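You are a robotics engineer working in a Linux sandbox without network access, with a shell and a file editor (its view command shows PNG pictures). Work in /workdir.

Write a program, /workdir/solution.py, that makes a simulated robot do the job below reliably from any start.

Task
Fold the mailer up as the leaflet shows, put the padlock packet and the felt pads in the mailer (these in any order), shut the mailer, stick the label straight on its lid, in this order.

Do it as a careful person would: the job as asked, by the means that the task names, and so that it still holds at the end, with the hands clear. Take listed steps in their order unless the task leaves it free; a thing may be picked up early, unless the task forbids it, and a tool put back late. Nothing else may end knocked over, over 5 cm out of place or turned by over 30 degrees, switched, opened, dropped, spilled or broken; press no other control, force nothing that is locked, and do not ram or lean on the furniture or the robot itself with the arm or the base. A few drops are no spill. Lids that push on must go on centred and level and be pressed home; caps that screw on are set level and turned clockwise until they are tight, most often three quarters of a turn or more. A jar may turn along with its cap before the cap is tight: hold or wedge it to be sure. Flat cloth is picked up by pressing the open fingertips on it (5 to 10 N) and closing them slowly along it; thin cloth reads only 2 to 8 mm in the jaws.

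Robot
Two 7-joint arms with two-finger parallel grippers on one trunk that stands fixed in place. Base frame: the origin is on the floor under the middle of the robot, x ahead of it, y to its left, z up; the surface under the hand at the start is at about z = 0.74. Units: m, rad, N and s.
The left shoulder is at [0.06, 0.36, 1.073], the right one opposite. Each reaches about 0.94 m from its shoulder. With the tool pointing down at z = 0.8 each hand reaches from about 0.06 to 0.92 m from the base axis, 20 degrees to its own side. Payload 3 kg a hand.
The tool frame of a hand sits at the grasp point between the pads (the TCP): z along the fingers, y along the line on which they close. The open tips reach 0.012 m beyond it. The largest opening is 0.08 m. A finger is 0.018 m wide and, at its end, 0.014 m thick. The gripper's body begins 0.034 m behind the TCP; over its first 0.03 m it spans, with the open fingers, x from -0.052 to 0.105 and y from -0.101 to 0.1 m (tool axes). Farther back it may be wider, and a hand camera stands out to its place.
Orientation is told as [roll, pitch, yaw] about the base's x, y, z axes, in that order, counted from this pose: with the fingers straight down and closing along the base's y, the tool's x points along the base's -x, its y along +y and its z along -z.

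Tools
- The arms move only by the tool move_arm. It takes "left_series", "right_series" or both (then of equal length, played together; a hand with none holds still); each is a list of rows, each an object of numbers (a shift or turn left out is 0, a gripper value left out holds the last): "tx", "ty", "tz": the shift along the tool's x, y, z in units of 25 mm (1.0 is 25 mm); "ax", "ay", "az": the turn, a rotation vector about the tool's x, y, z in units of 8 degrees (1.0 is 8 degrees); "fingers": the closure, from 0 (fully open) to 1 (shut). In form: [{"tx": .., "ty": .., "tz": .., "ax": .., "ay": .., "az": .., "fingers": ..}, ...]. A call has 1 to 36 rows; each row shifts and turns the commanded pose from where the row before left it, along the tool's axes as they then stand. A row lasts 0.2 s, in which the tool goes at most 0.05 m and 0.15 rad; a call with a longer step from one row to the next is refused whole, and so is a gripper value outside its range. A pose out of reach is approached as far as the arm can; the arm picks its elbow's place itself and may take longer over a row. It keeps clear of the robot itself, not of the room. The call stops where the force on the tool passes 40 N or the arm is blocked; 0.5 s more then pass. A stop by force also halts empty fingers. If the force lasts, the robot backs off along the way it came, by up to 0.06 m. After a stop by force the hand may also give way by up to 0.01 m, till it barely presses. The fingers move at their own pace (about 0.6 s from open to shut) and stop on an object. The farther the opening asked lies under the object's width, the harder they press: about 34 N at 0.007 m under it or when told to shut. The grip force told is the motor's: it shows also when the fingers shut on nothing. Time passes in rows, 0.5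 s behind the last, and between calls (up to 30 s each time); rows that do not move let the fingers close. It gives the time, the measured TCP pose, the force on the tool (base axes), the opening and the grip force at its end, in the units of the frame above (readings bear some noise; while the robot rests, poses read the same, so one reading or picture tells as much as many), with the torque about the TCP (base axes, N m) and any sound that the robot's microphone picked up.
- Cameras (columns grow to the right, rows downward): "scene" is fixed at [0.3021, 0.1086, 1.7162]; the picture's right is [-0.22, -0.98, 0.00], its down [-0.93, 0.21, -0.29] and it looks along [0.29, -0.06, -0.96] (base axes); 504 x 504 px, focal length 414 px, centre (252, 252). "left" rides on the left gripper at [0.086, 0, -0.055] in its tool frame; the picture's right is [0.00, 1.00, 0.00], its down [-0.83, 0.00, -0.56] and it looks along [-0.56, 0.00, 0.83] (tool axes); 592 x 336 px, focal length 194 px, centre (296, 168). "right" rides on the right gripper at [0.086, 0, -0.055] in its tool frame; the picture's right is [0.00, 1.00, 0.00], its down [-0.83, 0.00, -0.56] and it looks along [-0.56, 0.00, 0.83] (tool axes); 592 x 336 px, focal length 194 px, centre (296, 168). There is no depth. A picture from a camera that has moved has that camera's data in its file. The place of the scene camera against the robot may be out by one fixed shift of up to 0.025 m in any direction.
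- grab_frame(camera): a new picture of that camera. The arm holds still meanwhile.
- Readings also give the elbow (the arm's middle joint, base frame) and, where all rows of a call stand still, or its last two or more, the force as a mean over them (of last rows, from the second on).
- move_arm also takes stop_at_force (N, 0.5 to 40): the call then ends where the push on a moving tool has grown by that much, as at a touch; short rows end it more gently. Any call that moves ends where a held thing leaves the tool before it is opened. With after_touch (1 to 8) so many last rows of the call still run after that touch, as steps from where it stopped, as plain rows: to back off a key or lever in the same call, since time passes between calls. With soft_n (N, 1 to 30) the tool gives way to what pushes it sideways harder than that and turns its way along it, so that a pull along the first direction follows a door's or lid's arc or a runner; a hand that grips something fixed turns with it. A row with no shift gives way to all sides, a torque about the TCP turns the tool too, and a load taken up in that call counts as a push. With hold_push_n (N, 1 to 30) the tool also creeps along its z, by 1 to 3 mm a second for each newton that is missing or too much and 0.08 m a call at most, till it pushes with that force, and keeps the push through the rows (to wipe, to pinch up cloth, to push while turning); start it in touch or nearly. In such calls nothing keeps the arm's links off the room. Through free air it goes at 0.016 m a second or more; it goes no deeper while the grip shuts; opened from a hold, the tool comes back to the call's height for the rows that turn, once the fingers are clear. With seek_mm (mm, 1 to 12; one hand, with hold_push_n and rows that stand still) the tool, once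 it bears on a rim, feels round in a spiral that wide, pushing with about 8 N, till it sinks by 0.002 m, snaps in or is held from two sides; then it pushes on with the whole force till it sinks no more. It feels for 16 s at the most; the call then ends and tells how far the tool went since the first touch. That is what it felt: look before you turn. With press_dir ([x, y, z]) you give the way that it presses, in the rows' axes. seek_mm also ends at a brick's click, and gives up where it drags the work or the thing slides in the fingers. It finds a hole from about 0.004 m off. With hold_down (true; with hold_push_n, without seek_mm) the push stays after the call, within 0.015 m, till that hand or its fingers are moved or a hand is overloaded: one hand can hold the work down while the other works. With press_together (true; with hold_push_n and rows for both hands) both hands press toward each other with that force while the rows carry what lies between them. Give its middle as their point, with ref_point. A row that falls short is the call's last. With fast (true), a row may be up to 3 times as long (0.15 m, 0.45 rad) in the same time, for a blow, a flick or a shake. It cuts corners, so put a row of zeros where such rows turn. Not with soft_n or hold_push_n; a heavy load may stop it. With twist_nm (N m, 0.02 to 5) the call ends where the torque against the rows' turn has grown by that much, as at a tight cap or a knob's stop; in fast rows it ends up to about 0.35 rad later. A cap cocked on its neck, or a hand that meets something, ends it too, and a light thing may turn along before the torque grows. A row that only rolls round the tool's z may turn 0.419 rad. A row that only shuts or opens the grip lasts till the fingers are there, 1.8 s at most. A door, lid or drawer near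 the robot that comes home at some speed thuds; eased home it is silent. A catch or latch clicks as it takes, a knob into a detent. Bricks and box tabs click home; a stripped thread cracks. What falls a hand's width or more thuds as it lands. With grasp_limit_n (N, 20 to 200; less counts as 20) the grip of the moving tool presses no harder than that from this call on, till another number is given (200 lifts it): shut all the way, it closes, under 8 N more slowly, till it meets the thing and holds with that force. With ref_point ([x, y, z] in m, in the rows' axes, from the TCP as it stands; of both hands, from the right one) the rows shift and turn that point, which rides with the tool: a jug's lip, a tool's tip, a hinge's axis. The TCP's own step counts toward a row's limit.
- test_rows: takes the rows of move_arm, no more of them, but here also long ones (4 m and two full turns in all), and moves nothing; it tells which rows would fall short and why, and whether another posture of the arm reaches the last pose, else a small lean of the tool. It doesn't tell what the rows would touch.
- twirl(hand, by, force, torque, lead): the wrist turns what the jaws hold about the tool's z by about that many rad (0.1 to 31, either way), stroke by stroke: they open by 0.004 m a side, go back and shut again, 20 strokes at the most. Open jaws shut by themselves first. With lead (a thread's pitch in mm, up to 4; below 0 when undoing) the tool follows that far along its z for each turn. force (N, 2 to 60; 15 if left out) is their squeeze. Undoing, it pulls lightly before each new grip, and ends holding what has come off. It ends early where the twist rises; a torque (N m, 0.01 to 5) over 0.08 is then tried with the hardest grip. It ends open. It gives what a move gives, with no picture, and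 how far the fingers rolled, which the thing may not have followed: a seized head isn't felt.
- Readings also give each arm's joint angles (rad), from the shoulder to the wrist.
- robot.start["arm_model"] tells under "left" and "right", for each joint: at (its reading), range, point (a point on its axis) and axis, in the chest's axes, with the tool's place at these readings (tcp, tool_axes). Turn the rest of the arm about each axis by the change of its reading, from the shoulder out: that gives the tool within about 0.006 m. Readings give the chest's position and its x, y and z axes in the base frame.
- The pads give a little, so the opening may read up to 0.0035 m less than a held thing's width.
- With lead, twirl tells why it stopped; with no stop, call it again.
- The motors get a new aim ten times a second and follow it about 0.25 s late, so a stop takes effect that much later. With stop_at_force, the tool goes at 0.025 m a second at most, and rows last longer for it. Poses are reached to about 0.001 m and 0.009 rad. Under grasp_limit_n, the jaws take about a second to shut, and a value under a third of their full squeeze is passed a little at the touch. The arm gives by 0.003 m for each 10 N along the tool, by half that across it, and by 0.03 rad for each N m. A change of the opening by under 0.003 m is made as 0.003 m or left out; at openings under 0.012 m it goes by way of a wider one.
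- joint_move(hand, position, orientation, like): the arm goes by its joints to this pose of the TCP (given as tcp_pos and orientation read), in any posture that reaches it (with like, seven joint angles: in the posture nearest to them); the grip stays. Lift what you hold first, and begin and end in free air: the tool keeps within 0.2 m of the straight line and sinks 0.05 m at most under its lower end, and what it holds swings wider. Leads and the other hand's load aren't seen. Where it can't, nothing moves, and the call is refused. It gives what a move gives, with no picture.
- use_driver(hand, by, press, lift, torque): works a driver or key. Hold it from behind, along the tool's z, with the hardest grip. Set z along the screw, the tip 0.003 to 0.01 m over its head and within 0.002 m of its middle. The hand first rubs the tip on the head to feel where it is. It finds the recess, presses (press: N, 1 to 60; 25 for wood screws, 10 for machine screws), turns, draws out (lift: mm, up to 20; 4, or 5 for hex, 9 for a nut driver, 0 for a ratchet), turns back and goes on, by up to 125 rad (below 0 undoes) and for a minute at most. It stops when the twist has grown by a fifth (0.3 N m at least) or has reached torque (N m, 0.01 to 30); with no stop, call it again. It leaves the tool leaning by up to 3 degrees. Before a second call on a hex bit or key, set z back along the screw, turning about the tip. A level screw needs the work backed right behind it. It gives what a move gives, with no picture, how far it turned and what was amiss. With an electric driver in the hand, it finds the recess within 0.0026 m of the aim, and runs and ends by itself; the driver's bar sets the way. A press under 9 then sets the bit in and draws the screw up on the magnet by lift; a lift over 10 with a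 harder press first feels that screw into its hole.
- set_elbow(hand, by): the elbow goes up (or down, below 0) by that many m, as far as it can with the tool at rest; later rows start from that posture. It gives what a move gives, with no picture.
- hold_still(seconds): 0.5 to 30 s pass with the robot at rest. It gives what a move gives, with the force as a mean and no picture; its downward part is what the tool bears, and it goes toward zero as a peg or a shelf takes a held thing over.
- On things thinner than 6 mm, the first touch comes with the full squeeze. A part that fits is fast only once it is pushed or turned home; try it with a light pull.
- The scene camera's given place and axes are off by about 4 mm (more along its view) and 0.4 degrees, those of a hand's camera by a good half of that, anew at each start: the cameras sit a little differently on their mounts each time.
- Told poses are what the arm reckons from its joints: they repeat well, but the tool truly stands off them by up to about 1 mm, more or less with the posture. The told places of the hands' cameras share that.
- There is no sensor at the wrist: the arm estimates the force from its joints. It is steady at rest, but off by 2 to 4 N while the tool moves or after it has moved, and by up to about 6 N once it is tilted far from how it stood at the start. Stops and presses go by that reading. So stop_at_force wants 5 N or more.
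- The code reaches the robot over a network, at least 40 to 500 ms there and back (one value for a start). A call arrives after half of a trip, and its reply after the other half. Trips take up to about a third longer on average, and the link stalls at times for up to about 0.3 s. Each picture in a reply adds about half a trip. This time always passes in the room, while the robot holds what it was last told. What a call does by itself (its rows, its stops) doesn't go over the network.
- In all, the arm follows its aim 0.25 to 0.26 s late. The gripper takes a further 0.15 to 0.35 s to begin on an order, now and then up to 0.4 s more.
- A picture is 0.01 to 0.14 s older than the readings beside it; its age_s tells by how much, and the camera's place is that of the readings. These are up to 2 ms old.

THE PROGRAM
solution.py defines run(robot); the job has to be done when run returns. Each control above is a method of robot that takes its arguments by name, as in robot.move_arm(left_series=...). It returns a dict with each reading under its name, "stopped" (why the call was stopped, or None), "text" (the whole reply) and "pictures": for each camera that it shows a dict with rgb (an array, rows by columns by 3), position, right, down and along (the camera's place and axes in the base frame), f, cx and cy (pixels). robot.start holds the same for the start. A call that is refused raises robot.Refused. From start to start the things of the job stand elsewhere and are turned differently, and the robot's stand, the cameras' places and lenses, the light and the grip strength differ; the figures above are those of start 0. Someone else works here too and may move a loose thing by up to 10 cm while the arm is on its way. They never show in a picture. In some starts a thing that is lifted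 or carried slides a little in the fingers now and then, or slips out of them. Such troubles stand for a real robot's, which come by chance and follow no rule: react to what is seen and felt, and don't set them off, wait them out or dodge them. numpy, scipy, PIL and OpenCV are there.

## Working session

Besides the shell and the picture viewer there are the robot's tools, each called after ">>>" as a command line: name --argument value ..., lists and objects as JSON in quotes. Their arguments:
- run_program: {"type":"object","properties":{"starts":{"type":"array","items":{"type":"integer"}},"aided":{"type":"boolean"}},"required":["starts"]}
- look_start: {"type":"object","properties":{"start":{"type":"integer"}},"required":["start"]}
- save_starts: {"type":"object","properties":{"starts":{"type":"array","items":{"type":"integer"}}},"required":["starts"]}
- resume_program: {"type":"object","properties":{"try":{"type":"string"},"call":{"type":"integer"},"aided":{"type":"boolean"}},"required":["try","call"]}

Start 0 reads:
time: 0.0
left_tcp_pos: [0.4496, 0.3289, 1.0285]
left_orientation: [0.0, 0.0, -0.004]
left_ft_force: [0.0, 0.0, 0.0]
left_wrist_torque: [0.0, 0.0, 0.0]
left_finger_gap: 0.0799
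left_grip_force: 0.1
left_joint angles: [-0.012, -0.431, 0.091, 2.628, 0.045, 0.941, 0.04]
left_elbow: [0.003, 0.352, 1.394]
right_tcp_pos: [0.6287, -0.1986, 1.0845]
right_orientation: [0.0, 0.0, 0.0]
right_ft_force: [0.0, 0.0, 0.0]
right_wrist_torque: [0.0, 0.0, 0.0]
right_finger_gap: 0.0799
right_grip_force: 0.1
right_joint angles: [0.188, 0.12, 0.093, 1.88, -0.012, 1.141, 0.286]
right_elbow: [0.1759, -0.3301, 1.3768]
chest position: [0.0001, 0.0, 1.0731]
chest axes: [[1.0, 0.0, 0.0], [0.0, 1.0, 0.0], [0.0, 0.0, 1.0]]
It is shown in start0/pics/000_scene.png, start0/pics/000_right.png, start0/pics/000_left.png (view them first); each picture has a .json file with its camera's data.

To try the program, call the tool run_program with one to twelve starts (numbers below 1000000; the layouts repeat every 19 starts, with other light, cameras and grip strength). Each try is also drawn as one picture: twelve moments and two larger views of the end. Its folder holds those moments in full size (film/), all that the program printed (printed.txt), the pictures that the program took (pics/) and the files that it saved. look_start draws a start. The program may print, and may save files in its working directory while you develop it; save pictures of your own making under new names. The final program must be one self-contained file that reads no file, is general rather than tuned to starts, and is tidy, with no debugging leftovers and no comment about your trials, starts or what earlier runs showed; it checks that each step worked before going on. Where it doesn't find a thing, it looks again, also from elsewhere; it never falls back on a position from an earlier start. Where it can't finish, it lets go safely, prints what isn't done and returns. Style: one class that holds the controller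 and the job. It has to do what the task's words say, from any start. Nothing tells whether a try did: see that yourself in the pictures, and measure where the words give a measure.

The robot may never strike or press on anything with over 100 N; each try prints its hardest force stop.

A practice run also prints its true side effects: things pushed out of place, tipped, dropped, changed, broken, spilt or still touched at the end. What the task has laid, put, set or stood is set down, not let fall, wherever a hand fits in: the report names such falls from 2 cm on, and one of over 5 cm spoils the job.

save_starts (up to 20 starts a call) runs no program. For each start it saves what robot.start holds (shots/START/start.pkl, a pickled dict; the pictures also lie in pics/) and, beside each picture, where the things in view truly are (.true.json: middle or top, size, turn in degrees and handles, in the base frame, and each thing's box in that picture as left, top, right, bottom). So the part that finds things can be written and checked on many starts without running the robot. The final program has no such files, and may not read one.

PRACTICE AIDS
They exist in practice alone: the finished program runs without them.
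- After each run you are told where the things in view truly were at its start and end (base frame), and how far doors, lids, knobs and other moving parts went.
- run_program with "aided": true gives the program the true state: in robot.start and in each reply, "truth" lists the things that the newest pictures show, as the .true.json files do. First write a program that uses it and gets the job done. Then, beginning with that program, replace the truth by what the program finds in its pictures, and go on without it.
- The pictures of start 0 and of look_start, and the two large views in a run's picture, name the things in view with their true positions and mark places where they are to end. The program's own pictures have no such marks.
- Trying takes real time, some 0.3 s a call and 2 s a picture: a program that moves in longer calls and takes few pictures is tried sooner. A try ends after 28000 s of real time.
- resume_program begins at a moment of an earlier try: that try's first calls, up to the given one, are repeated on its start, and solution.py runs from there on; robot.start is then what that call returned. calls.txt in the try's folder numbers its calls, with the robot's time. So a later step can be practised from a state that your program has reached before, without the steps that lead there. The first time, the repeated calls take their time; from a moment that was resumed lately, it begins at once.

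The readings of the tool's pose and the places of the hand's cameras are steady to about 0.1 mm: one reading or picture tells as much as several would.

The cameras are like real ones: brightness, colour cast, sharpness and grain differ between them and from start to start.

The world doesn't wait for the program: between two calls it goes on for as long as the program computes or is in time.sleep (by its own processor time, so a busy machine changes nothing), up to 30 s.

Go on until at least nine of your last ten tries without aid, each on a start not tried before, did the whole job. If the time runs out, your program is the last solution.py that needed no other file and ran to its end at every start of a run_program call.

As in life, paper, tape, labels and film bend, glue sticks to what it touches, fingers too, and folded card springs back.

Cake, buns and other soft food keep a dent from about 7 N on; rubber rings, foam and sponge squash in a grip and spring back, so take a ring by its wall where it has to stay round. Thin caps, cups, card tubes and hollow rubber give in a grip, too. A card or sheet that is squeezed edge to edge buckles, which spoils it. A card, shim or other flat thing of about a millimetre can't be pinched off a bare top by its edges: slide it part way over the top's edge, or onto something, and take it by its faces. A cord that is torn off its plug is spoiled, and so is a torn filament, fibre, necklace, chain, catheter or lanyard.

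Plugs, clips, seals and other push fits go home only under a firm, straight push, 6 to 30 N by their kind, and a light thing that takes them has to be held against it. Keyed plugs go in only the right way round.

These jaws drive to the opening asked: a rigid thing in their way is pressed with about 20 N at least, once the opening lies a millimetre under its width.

```bash
cd /workdir; ls -laR . | head -50; cat start0/pics/*.json; nproc; free -g
```

```text
.:
total 16
drwxr-xr-x  4 agent agent 4096 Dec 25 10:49 .
drwxr-xr-x 22 root  root  4096 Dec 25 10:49 ..
drwxr-xr-x  2 agent agent 4096 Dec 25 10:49 pics
drwxr-xr-x  3 agent agent 4096 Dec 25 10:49 start0

./pics:
total 8
drwxr-xr-x 2 agent agent 4096 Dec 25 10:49 .
drwxr-xr-x 4 agent agent 4096 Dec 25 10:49 ..

./start0:
total 12
drwxr-xr-x 3 agent agent 4096 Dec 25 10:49 .
drwxr-xr-x 4 agent agent 4096 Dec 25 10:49 ..
drwxr-xr-x 2 agent agent 4096 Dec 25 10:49 pics

./start0/pics:
total 992
drwxr-xr-x 2 agent agent   4096 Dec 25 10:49 .
drwxr-xr-x 3 agent agent   4096 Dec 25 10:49 ..
-rw-r--r-- 1 agent agent    196 Jan  1  1970 000_left.json
-rw-r--r-- 1 agent agent 323592 Jan  1  1970 000_left.png
-rw-r--r-- 1 agent agent    195 Jan  1  1970 000_right.json
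-rw-r--r-- 1 agent agent 283860 Jan  1  1970 000_right.png
-rw-r--r-- 1 agent agent    197 Jan  1  1970 000_scene.json
-rw-r--r-- 1 agent agent 378420 Jan  1  1970 000_scene.png
{"position": [0.3634, 0.3293, 1.0828], "right": [0.0021, 1.0, 0.0002], "down": [0.8262, -0.0018, 0.5635], "along": [0.5635, -0.0011, -0.8262], "f": 193.9, "cx": 296.0, "cy": 168.0, "age_s": 0.127}{"position": [0.5435, -0.1979, 1.1388], "right": [-0.0007, 1.0, -0.0006], "down": [0.8265, 0.0009, 0.5628], "along": [0.5628, -0.0, -0.8265], "f": 193.9, "cx": 296.0, "cy": 168.0, "age_s": 0.116}{"position": [0.3021, 0.1086, 1.7162], "right": [-0.2188, -0.9758, 0.0], "down": [-0.933, 0.2092, -0.2927], "along": [0.2856, -0.064, -0.9562], "f": 413.8, "cx": 252.0, "cy": 252.0, "age_s": 0.122}2
               total        used        free      shared  buff/cache   available
Mem:               3           0           3           0           0           3
Swap:              0           0           0
```

View /workdir/start0/pics/000_scene.png

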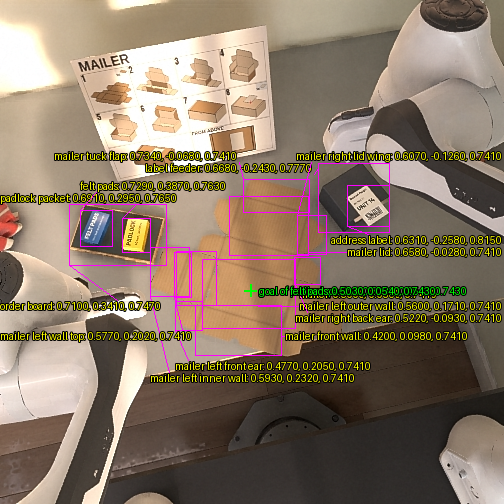

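View /workdir/start0/pics/000_right.png

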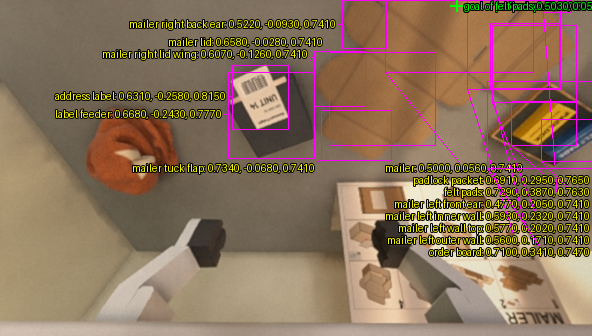

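View /workdir/start0/pics/000_left.png

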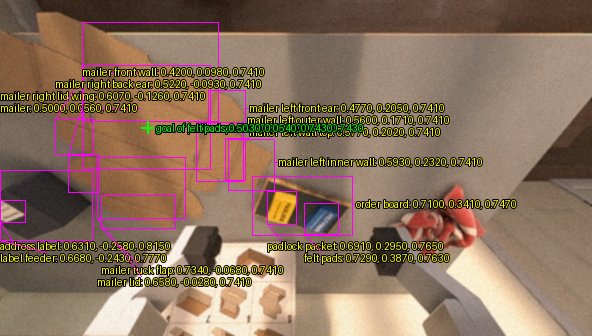

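>>> save_starts --starts '[0,1,2,3,4,5,6,7,8,9,10,11,12,13,14,15,16,17,18]'

```text
shots/0: start.pkl, pics/000_scene.true.json, pics/000_right.true.json, pics/000_left.true.json
shots/1: start.pkl, pics/000_scene.true.json, pics/000_right.true.json, pics/000_left.true.json
shots/2: start.pkl, pics/000_scene.true.json, pics/000_right.true.json, pics/000_left.true.json
shots/3: start.pkl, pics/000_scene.true.json, pics/000_right.true.json, pics/000_left.true.json
shots/4: start.pkl, pics/000_scene.true.json, pics/000_right.true.json, pics/000_left.true.json
shots/5: start.pkl, pics/000_scene.true.json, pics/000_right.true.json, pics/000_left.true.json
shots/6: start.pkl, pics/000_scene.true.json, pics/000_right.true.json, pics/000_left.true.json
shots/7: start.pkl, pics/000_scene.true.json, pics/000_right.true.json, pics/000_left.true.json
shots/8: start.pkl, pics/000_scene.true.json, pics/000_right.true.json, pics/000_left.true.json
shots/9: start.pkl, pics/000_scene.true.json, pics/000_right.true.json, pics/000_left.true.json
shots/10: start.pkl, pics/000_scene.true.json, pics/000_right.true.json, pics/000_left.true.json
shots/11: start.pkl, pics/000_scene.true.json, pics/000_right.true.json, pics/000_left.true.json
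shots/12: start.pkl, pics/000_scene.true.json, pics/000_right.true.json, pics/000_left.true.json
shots/13: start.pkl, pics/000_scene.true.json, pics/000_right.true.json, pics/000_left.true.json
shots/14: start.pkl, pics/000_scene.true.json, pics/000_right.true.json, pics/000_left.true.json
shots/15: start.pkl, pics/000_scene.true.json, pics/000_right.true.json, pics/000_left.true.json
shots/16: start.pkl, pics/000_scene.true.json, pics/000_right.true.json, pics/000_left.true.json
shots/17: start.pkl, pics/000_scene.true.json, pics/000_right.true.json, pics/000_left.true.json
shots/18: start.pkl, pics/000_scene.true.json, pics/000_right.true.json, pics/000_left.true.json
```

```bash
cd /workdir; ls shots/0 shots/0/pics; python3 -c "
import json,pickle
for c in ['scene','left','right']:
    t=json.load(open('shots/0/pics/000_%s.true.json'%c))
    print(c)
    for x in (t if isinstance(t,list) else t.items()): print('  ',x)
s=pickle.load(open('shots/0/start.pkl','rb'))
for k,v in s.items():
    if k!='pictures': print(k,v)
"; python3 -c "import cv2,scipy,numpy,sys;print(cv2.__version__,scipy.__version__,numpy.__version__,sys.version)"; pip list 2>/dev/null
```

```text
shots/0:
pics
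start.pkl

shots/0/pics:
000_left.json
000_left.png
000_left.true.json
000_right.json
000_right.png
000_right.true.json
000_scene.json
000_scene.png
000_scene.true.json
scene
   ('time_s', 0.0)
   ('things', [{'name': 'mailer', 'centre': [0.5, 0.056, 0.741], 'size': [0.196, 0.118, 0.003], 'yaw': -118.0, 'tilt': 0, 'foot_top_z': [0.74, 0.743], 'box': [202, 259, 295, 328]}, {'name': 'padlock packet', 'centre': [0.691, 0.295, 0.765], 'size': [0.075, 0.048, 0.022], 'yaw': -19.0, 'tilt': 0, 'foot_top_z': [0.754, 0.776], 'box': [122, 218, 150, 252]}, {'name': 'mailer inside', 'top': [0.503, 0.054, 0.743], 'size': [0.152, 0.091], 'yaw': -118.0}, {'name': 'felt pads', 'centre': [0.729, 0.387, 0.763], 'size': [0.08, 0.045, 0.018], 'yaw': -28.0, 'tilt': 0, 'foot_top_z': [0.754, 0.772], 'box': [80, 210, 112, 246]}, {'name': 'address label', 'centre': [0.631, -0.258, 0.815], 'size': [0.06, 0.085, 0.0], 'yaw': -68.0, 'tilt': 0, 'foot_top_z': [0.814, 0.816], 'box': [347, 185, 389, 226]}, {'name': 'label feeder', 'centre': [0.668, -0.243, 0.777], 'size': [0.12, 0.118, 0.075], 'yaw': -68.0, 'tilt': 0, 'foot_top_z': [0.74, 0.815], 'box': [318, 163, 389, 232]}, {'name': 'mailer left front ear', 'centre': [0.477, 0.205, 0.741], 'handles': [[0.491, 0.221, 0.741]], 'moves': 'turns', 'axis': [0.88, -0.47, 0.0], 'pivot': [0.463, 0.182, 0.741], 'now': -0.0, 'shut_open': [90.0, 0.0], 'box': [175, 301, 202, 330]}, {'name': 'mailer left inner wall', 'centre': [0.593, 0.232, 0.741], 'handles': [[0.604, 0.252, 0.741]], 'moves': 'turns', 'axis': [0.88, -0.47, 0.0], 'pivot': [0.578, 0.204, 0.741], 'now': 0.0, 'shut_open': [90.0, 0.0], 'box': [150, 247, 189, 296]}, {'name': 'mailer left wall top', 'centre': [0.577, 0.202, 0.741], 'moves': 'turns', 'axis': [0.88, -0.47, 0.0], 'pivot': [0.575, 0.198, 0.741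], 'now': 0.0, 'shut_open': [90.0, 0.0], 'box': [174, 252, 191, 297]}, {'name': 'mailer left outer wall', 'centre': [0.56, 0.171, 0.741], 'moves': 'turns', 'axis': [0.88, -0.47, 0.0], 'pivot': [0.546, 0.143, 0.741], 'now': -0.0, 'shut_open': [90.0, 0.0], 'box': [176, 251, 216, 305]}, {'name': 'mailer right lid wing', 'centre': [0.607, -0.126, 0.741], 'handles': [[0.607, -0.152, 0.741]], 'moves': 'turns', 'axis': [-0.88, 0.47, 0.0], 'pivot': [0.616, -0.104, 0.741], 'now': 0.0, 'shut_open': [90.0, 0.0], 'box': [297, 215, 326, 254]}, {'name': 'mailer front wall', 'centre': [0.42, 0.098, 0.741], 'moves': 'turns', 'axis': [0.47, 0.88, 0.0], 'pivot': [0.447, 0.083, 0.741], 'now': 0.0, 'shut_open': [90.0, 0.0], 'box': [195, 305, 281, 355]}, {'name': 'mailer right back ear', 'centre': [0.522, -0.093, 0.741], 'handles': [[0.509, -0.11, 0.741]], 'moves': 'turns', 'axis': [-0.88, 0.47, 0.0], 'pivot': [0.536, -0.071, 0.741], 'now': 0.0, 'shut_open': [90.0, 0.0], 'box': [294, 257, 320, 284]}, {'name': 'mailer tuck flap', 'centre': [0.734, -0.068, 0.741], 'handles': [[0.751, -0.077, 0.741]], 'moves': 'turns', 'axis': [-0.47, -0.88, 0.0], 'pivot': [0.709, -0.055, 0.741], 'now': -0.0, 'shut_open': [90.0, 0.0], 'box': [243, 179, 309, 212]}, {'name': 'order board', 'centre': [0.71, 0.341, 0.747], 'size': [0.12, 0.21, 0.014], 'yaw': -23.0, 'tilt': 0, 'foot_top_z': [0.74, 0.754], 'box': [69, 204, 166, 265]}, {'name': 'mailer lid', 'centre': [0.658, -0.028, 0.741], 'moves': 'turns', 'axis': [-0.47, -0.88, 0.0], 'pivot': [0.607, -0.001, 0.741], 'now': -0.0, 'shut_open': [90.0, 0.0], 'box': [229, 196, 308, 255]}])
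left
   ('time_s', 0.0)
   ('things', [{'name': 'mailer', 'centre': [0.5, 0.056, 0.741], 'size': [0.196, 0.118, 0.003], 'yaw': -118.0, 'tilt': 0, 'foot_top_z': [0.74, 0.743], 'box': [83, 65, 210, 169]}, {'name': 'padlock packet', 'centre': [0.691, 0.295, 0.765], 'size': [0.075, 0.048, 0.022], 'yaw': -19.0, 'tilt': 0, 'foot_top_z': [0.754, 0.776], 'box': [267, 191, 296, 224]}, {'name': 'mailer inside', 'top': [0.503, 0.054, 0.743], 'size': [0.152, 0.091], 'yaw': -118.0}, {'name': 'felt pads', 'centre': [0.729, 0.387, 0.763], 'size': [0.08, 0.045, 0.018], 'yaw': -28.0, 'tilt': 0, 'foot_top_z': [0.754, 0.772], 'box': [304, 203, 338, 234]}, {'name': 'address label', 'centre': [0.631, -0.258, 0.815], 'size': [0.06, 0.085, 0.0], 'yaw': -68.0, 'tilt': 0, 'foot_top_z': [0.814, 0.816], 'box': [0, 200, 25, 222]}, {'name': 'label feeder', 'centre': [0.668, -0.243, 0.777], 'size': [0.12, 0.118, 0.075], 'yaw': -68.0, 'tilt': 0, 'foot_top_z': [0.74, 0.815], 'box': [0, 170, 92, 240]}, {'name': 'mailer left front ear', 'centre': [0.477, 0.205, 0.741], 'handles': [[0.491, 0.221, 0.741]], 'moves': 'turns', 'axis': [0.88, -0.47, 0.0], 'pivot': [0.463, 0.182, 0.741], 'now': -0.0, 'shut_open': [90.0, 0.0], 'box': [208, 90, 245, 132]}, {'name': 'mailer left inner wall', 'centre': [0.593, 0.232, 0.741], 'handles': [[0.604, 0.252, 0.741]], 'moves': 'turns', 'axis': [0.88, -0.47, 0.0], 'pivot': [0.578, 0.204, 0.741], 'now': 0.0, 'shut_open': [90.0, 0.0], 'box': [228, 139, 274, 190]}, {'name': 'mailer left wall top', 'centre': [0.577, 0.202, 0.741], 'moves': 'turns', 'axis': [0.88, -0.47, 0.0], 'pivot': [0.575, 0.198, 0.741], 'now': 0.0, 'shut_open': [90.0, 0.0], 'box': [225, 138, 245, 180]}, {'name': 'mailer left outer wall', 'centre': [0.56, 0.171, 0.741], 'moves': 'turns', 'axis': [0.88, -0.47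, 0.0], 'pivot': [0.546, 0.143, 0.741], 'now': -0.0, 'shut_open': [90.0, 0.0], 'box': [196, 122, 243, 181]}, {'name': 'mailer right lid wing', 'centre': [0.607, -0.126, 0.741], 'handles': [[0.607, -0.152, 0.741]], 'moves': 'turns', 'axis': [-0.88, 0.47, 0.0], 'pivot': [0.616, -0.104, 0.741], 'now': 0.0, 'shut_open': [90.0, 0.0], 'box': [68, 155, 99, 192]}, {'name': 'mailer front wall', 'centre': [0.42, 0.098, 0.741], 'moves': 'turns', 'axis': [0.47, 0.88, 0.0], 'pivot': [0.447, 0.083, 0.741], 'now': 0.0, 'shut_open': [90.0, 0.0], 'box': [82, 22, 218, 121]}, {'name': 'mailer right back ear', 'centre': [0.522, -0.093, 0.741], 'handles': [[0.509, -0.11, 0.741]], 'moves': 'turns', 'axis': [-0.88, 0.47, 0.0], 'pivot': [0.536, -0.071, 0.741], 'now': 0.0, 'shut_open': [90.0, 0.0], 'box': [55, 118, 92, 154]}, {'name': 'mailer tuck flap', 'centre': [0.734, -0.068, 0.741], 'handles': [[0.751, -0.077, 0.741]], 'moves': 'turns', 'axis': [-0.47, -0.88, 0.0], 'pivot': [0.709, -0.055, 0.741], 'now': -0.0, 'shut_open': [90.0, 0.0], 'box': [101, 195, 175, 228]}, {'name': 'order board', 'centre': [0.71, 0.341, 0.747], 'size': [0.12, 0.21, 0.014], 'yaw': -23.0, 'tilt': 0, 'foot_top_z': [0.74, 0.754], 'box': [252, 176, 352, 235]}, {'name': 'mailer lid', 'centre': [0.658, -0.028, 0.741], 'moves': 'turns', 'axis': [-0.47, -0.88, 0.0], 'pivot': [0.607, -0.001, 0.741], 'now': -0.0, 'shut_open': [90.0, 0.0], 'box': [97, 157, 185, 218]}])
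right
   ('time_s', 0.0)
   ('things', [{'name': 'mailer', 'centre': [0.5, 0.056, 0.741], 'size': [0.196, 0.118, 0.003], 'yaw': -118.0, 'tilt': 0, 'foot_top_z': [0.74, 0.743], 'box': [385, 0, 533, 72]}, {'name': 'padlock packet', 'centre': [0.691, 0.295, 0.765], 'size': [0.075, 0.048, 0.022], 'yaw': -19.0, 'tilt': 0, 'foot_top_z': [0.754, 0.776], 'box': [511, 101, 576, 145]}, {'name': 'mailer inside', 'top': [0.503, 0.054, 0.743], 'size': [0.152, 0.091], 'yaw': -118.0}, {'name': 'felt pads', 'centre': [0.729, 0.387, 0.763], 'size': [0.08, 0.045, 0.018], 'yaw': -28.0, 'tilt': 0, 'foot_top_z': [0.754, 0.772], 'box': [541, 119, 592, 161]}, {'name': 'address label', 'centre': [0.631, -0.258, 0.815], 'size': [0.06, 0.085, 0.0], 'yaw': -68.0, 'tilt': 0, 'foot_top_z': [0.814, 0.816], 'box': [232, 65, 288, 129]}, {'name': 'label feeder', 'centre': [0.668, -0.243, 0.777], 'size': [0.12, 0.118, 0.075], 'yaw': -68.0, 'tilt': 0, 'foot_top_z': [0.74, 0.815], 'box': [228, 72, 314, 158]}, {'name': 'mailer left front ear', 'centre': [0.477, 0.205, 0.741], 'handles': [[0.491, 0.221, 0.741]], 'moves': 'turns', 'axis': [0.88, -0.47, 0.0], 'pivot': [0.463, 0.182, 0.741], 'now': -0.0, 'shut_open': [90.0, 0.0], 'box': [543, 0, 571, 12]}, {'name': 'mailer left inner wall', 'centre': [0.593, 0.232, 0.741], 'handles': [[0.604, 0.252, 0.741]], 'moves': 'turns', 'axis': [0.88, -0.47, 0.0], 'pivot': [0.578, 0.204, 0.741], 'now': 0.0, 'shut_open': [90.0, 0.0], 'box': [492, 25, 576, 102]}, {'name': 'mailer left wall top', 'centre': [0.577, 0.202, 0.741], 'moves': 'turns', 'axis': [0.88, -0.47, 0.0], 'pivot': [0.575, 0.198, 0.741], 'now': 0.0, 'shut_open': [90.0, 0.0], 'box': [490, 23, 559, 88]}, {'name': 'mailer left outer wall', 'centre': [0.56, 0.171, 0.741], 'moves': 'turns', 'axis': [0.88, -0.47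, 0.0], 'pivot': [0.546, 0.143, 0.741], 'now': -0.0, 'shut_open': [90.0, 0.0], 'box': [467, 0, 560, 89]}, {'name': 'mailer right lid wing', 'centre': [0.607, -0.126, 0.741], 'handles': [[0.607, -0.152, 0.741]], 'moves': 'turns', 'axis': [-0.88, 0.47, 0.0], 'pivot': [0.616, -0.104, 0.741], 'now': 0.0, 'shut_open': [90.0, 0.0], 'box': [314, 51, 365, 106]}, {'name': 'mailer front wall', 'centre': [0.42, 0.098, 0.741], 'moves': 'turns', 'axis': [0.47, 0.88, 0.0], 'pivot': [0.447, 0.083, 0.741], 'now': 0.0, 'shut_open': [90.0, 0.0]}, {'name': 'mailer right back ear', 'centre': [0.522, -0.093, 0.741], 'handles': [[0.509, -0.11, 0.741]], 'moves': 'turns', 'axis': [-0.88, 0.47, 0.0], 'pivot': [0.536, -0.071, 0.741], 'now': 0.0, 'shut_open': [90.0, 0.0], 'box': [342, 0, 386, 48]}, {'name': 'mailer tuck flap', 'centre': [0.734, -0.068, 0.741], 'handles': [[0.751, -0.077, 0.741]], 'moves': 'turns', 'axis': [-0.47, -0.88, 0.0], 'pivot': [0.709, -0.055, 0.741], 'now': -0.0, 'shut_open': [90.0, 0.0], 'box': [321, 110, 391, 160]}, {'name': 'order board', 'centre': [0.71, 0.341, 0.747], 'size': [0.12, 0.21, 0.014], 'yaw': -23.0, 'tilt': 0, 'foot_top_z': [0.74, 0.754], 'box': [487, 81, 592, 168]}, {'name': 'mailer lid', 'centre': [0.658, -0.028, 0.741], 'moves': 'turns', 'axis': [-0.47, -0.88, 0.0], 'pivot': [0.607, -0.001, 0.741], 'now': -0.0, 'shut_open': [90.0, 0.0], 'box': [329, 52, 435, 145]}])
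stopped None
text time: 0.0
left_tcp_pos: [0.4496, 0.3289, 1.0285]
left_orientation: [0.0, 0.0, -0.004]
left_ft_force: [0.0, 0.0, 0.0]
left_wrist_torque: [0.0, 0.0, 0.0]
left_finger_gap: 0.0799
left_grip_force: 0.1
left_joint angles: [-0.012, -0.431, 0.091, 2.628, 0.045, 0.941, 0.04]
left_elbow: [0.003, 0.352, 1.394]
right_tcp_pos: [0.6287, -0.1986, 1.0845]
right_orientation: [0.0, 0.0, 0.0]
right_ft_force: [0.0, 0.0, 0.0]
right_wrist_torque: [0.0, 0.0, 0.0]
right_finger_gap: 0.0799
right_grip_force: 0.1
right_joint angles: [0.188, 0.12, 0.093, 1.88, -0.012, 1.141, 0.286]
right_elbow: [0.1759, -0.3301, 1.3768]
chest position: [0.0001, 0.0, 1.0731]
chest axes: [[1.0, 0.0, 0.0], [0.0, 1.0, 0.0], [0.0, 0.0, 1.0]]
time 0.0
left_tcp_pos [0.4496, 0.3289, 1.0285]
left_orientation [0.0, 0.0, -0.004]
left_ft_force [0.0, 0.0, 0.0]
left_wrist_torque [0.0, 0.0, 0.0]
left_finger_gap 0.0799
left_grip_force 0.1
left_joint angles [-0.012, -0.431, 0.091, 2.628, 0.045, 0.941, 0.04]
left_elbow [0.003, 0.352, 1.394]
right_tcp_pos [0.6287, -0.1986, 1.0845]
right_orientation [0.0, 0.0, 0.0]
right_ft_force [0.0, 0.0, 0.0]
right_wrist_torque [0.0, 0.0, 0.0]
right_finger_gap 0.0799
right_grip_force 0.1
right_joint angles [0.188, 0.12, 0.093, 1.88, -0.012, 1.141, 0.286]
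right_elbow [0.1759, -0.3301, 1.3768]
chest position [0.0001, 0.0, 1.0731]
chest axes [[1.0, 0.0, 0.0], [0.0, 1.0, 0.0], [0.0, 0.0, 1.0]]
arm_model {'left': {'at': [-0.01134, -0.43022, 0.09023, 2.62881, 0.0459, 0.94161, 0.04032], 'range': [[-2.86234, 2.86234], [-1.72788, 1.72788], [-2.86234, 2.86234], [0.10472, 3.03687], [-2.86234, 2.86234], [-0.57596, 3.12414], [-3.64774, 2.07694]], 'point': [[0.06, 0.36, 0.0], [0.06, 0.36, 0.0], [-0.0718, 0.3585, 0.2872], [0.003, 0.3519, 0.3215], [0.3615, 0.3325, 0.1623], [0.3615, 0.3325, 0.1623], [0.4495, 0.3287, 0.0553]], 'axis': [[0.0, 0.0, -1.0], [-0.0114, 0.9999, 0.0], [0.4171, 0.0047, -0.9089], [0.0706, 0.9968, 0.0376], [-0.808, 0.035, 0.5881], [0.0437, 0.999, 0.0005], [-0.0006, -0.0005, 1.0]], 'slides': [False, False, False, False, False, False, False], 'tcp': [0.4495, 0.3288, -0.0447], 'tool_axes': [[-1.0, 0.0033, -0.0006], [0.0033, 1.0, 0.0005], [0.0006, 0.0005, -1.0]]}, 'right': {'at': [0.18832, 0.12113, 0.09268, 1.88042, -0.01239, 1.14092, 0.28588], 'range': [[-2.86234, 2.86234], [-1.72788, 1.72788], [-2.86234, 2.86234], [0.10472, 3.03687], [-2.86234, 2.86234], [-0.57596, 3.12414], [-3.64774, 2.07694]], 'point': [[0.06, -0.36, 0.0], [0.06, -0.36, 0.0], [0.0975, -0.3528, 0.3137], [0.1762, -0.3301, 0.3038], [0.5444, -0.2231, 0.2186], [0.5444, -0.2231, 0.2186], [0.6288, -0.1983, 0.1115]], 'axis': [[0.0, 0.0, 1.0], [-0.1871, 0.9823, 0.0], [0.1188, 0.0226, 0.9927], [-0.2766, 0.9609, 0.0112], [0.8721, 0.2559, -0.4171], [-0.2816, 0.9595, -0.0001], [-0.0004, -0.0002, -1.0]], 'slides': [False, False, False, False, False, False, False], 'tcp': [0.6287, -0.1983, 0.0115], 'tool_axes': [[-1.0, 0.0004, 0.0004], [0.0004, 1.0, -0.0002], [-0.0004, -0.0002, -1.0]]}}
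4.12.0 1.16.1 2.3.5 3.13.15 (main, Aug  5 2026, 12:25:43) [GCC 15.3.0]
```

```bash
cd /workdir; mkdir -p v; python3 -c "
from PIL import Image
ims=[Image.open('shots/%d/pics/000_scene.png'%i) for i in range(19)]
for k in range(0,19,6):
    W=Image.new('RGB',(504*3,504*2))
    for j,im in enumerate(ims[k:k+6]): W.paste(im,(504*(j%3),504*(j//3)))
    W.save('v/scenes%d.png'%(k//6))
"
```

```text
(no output)
```

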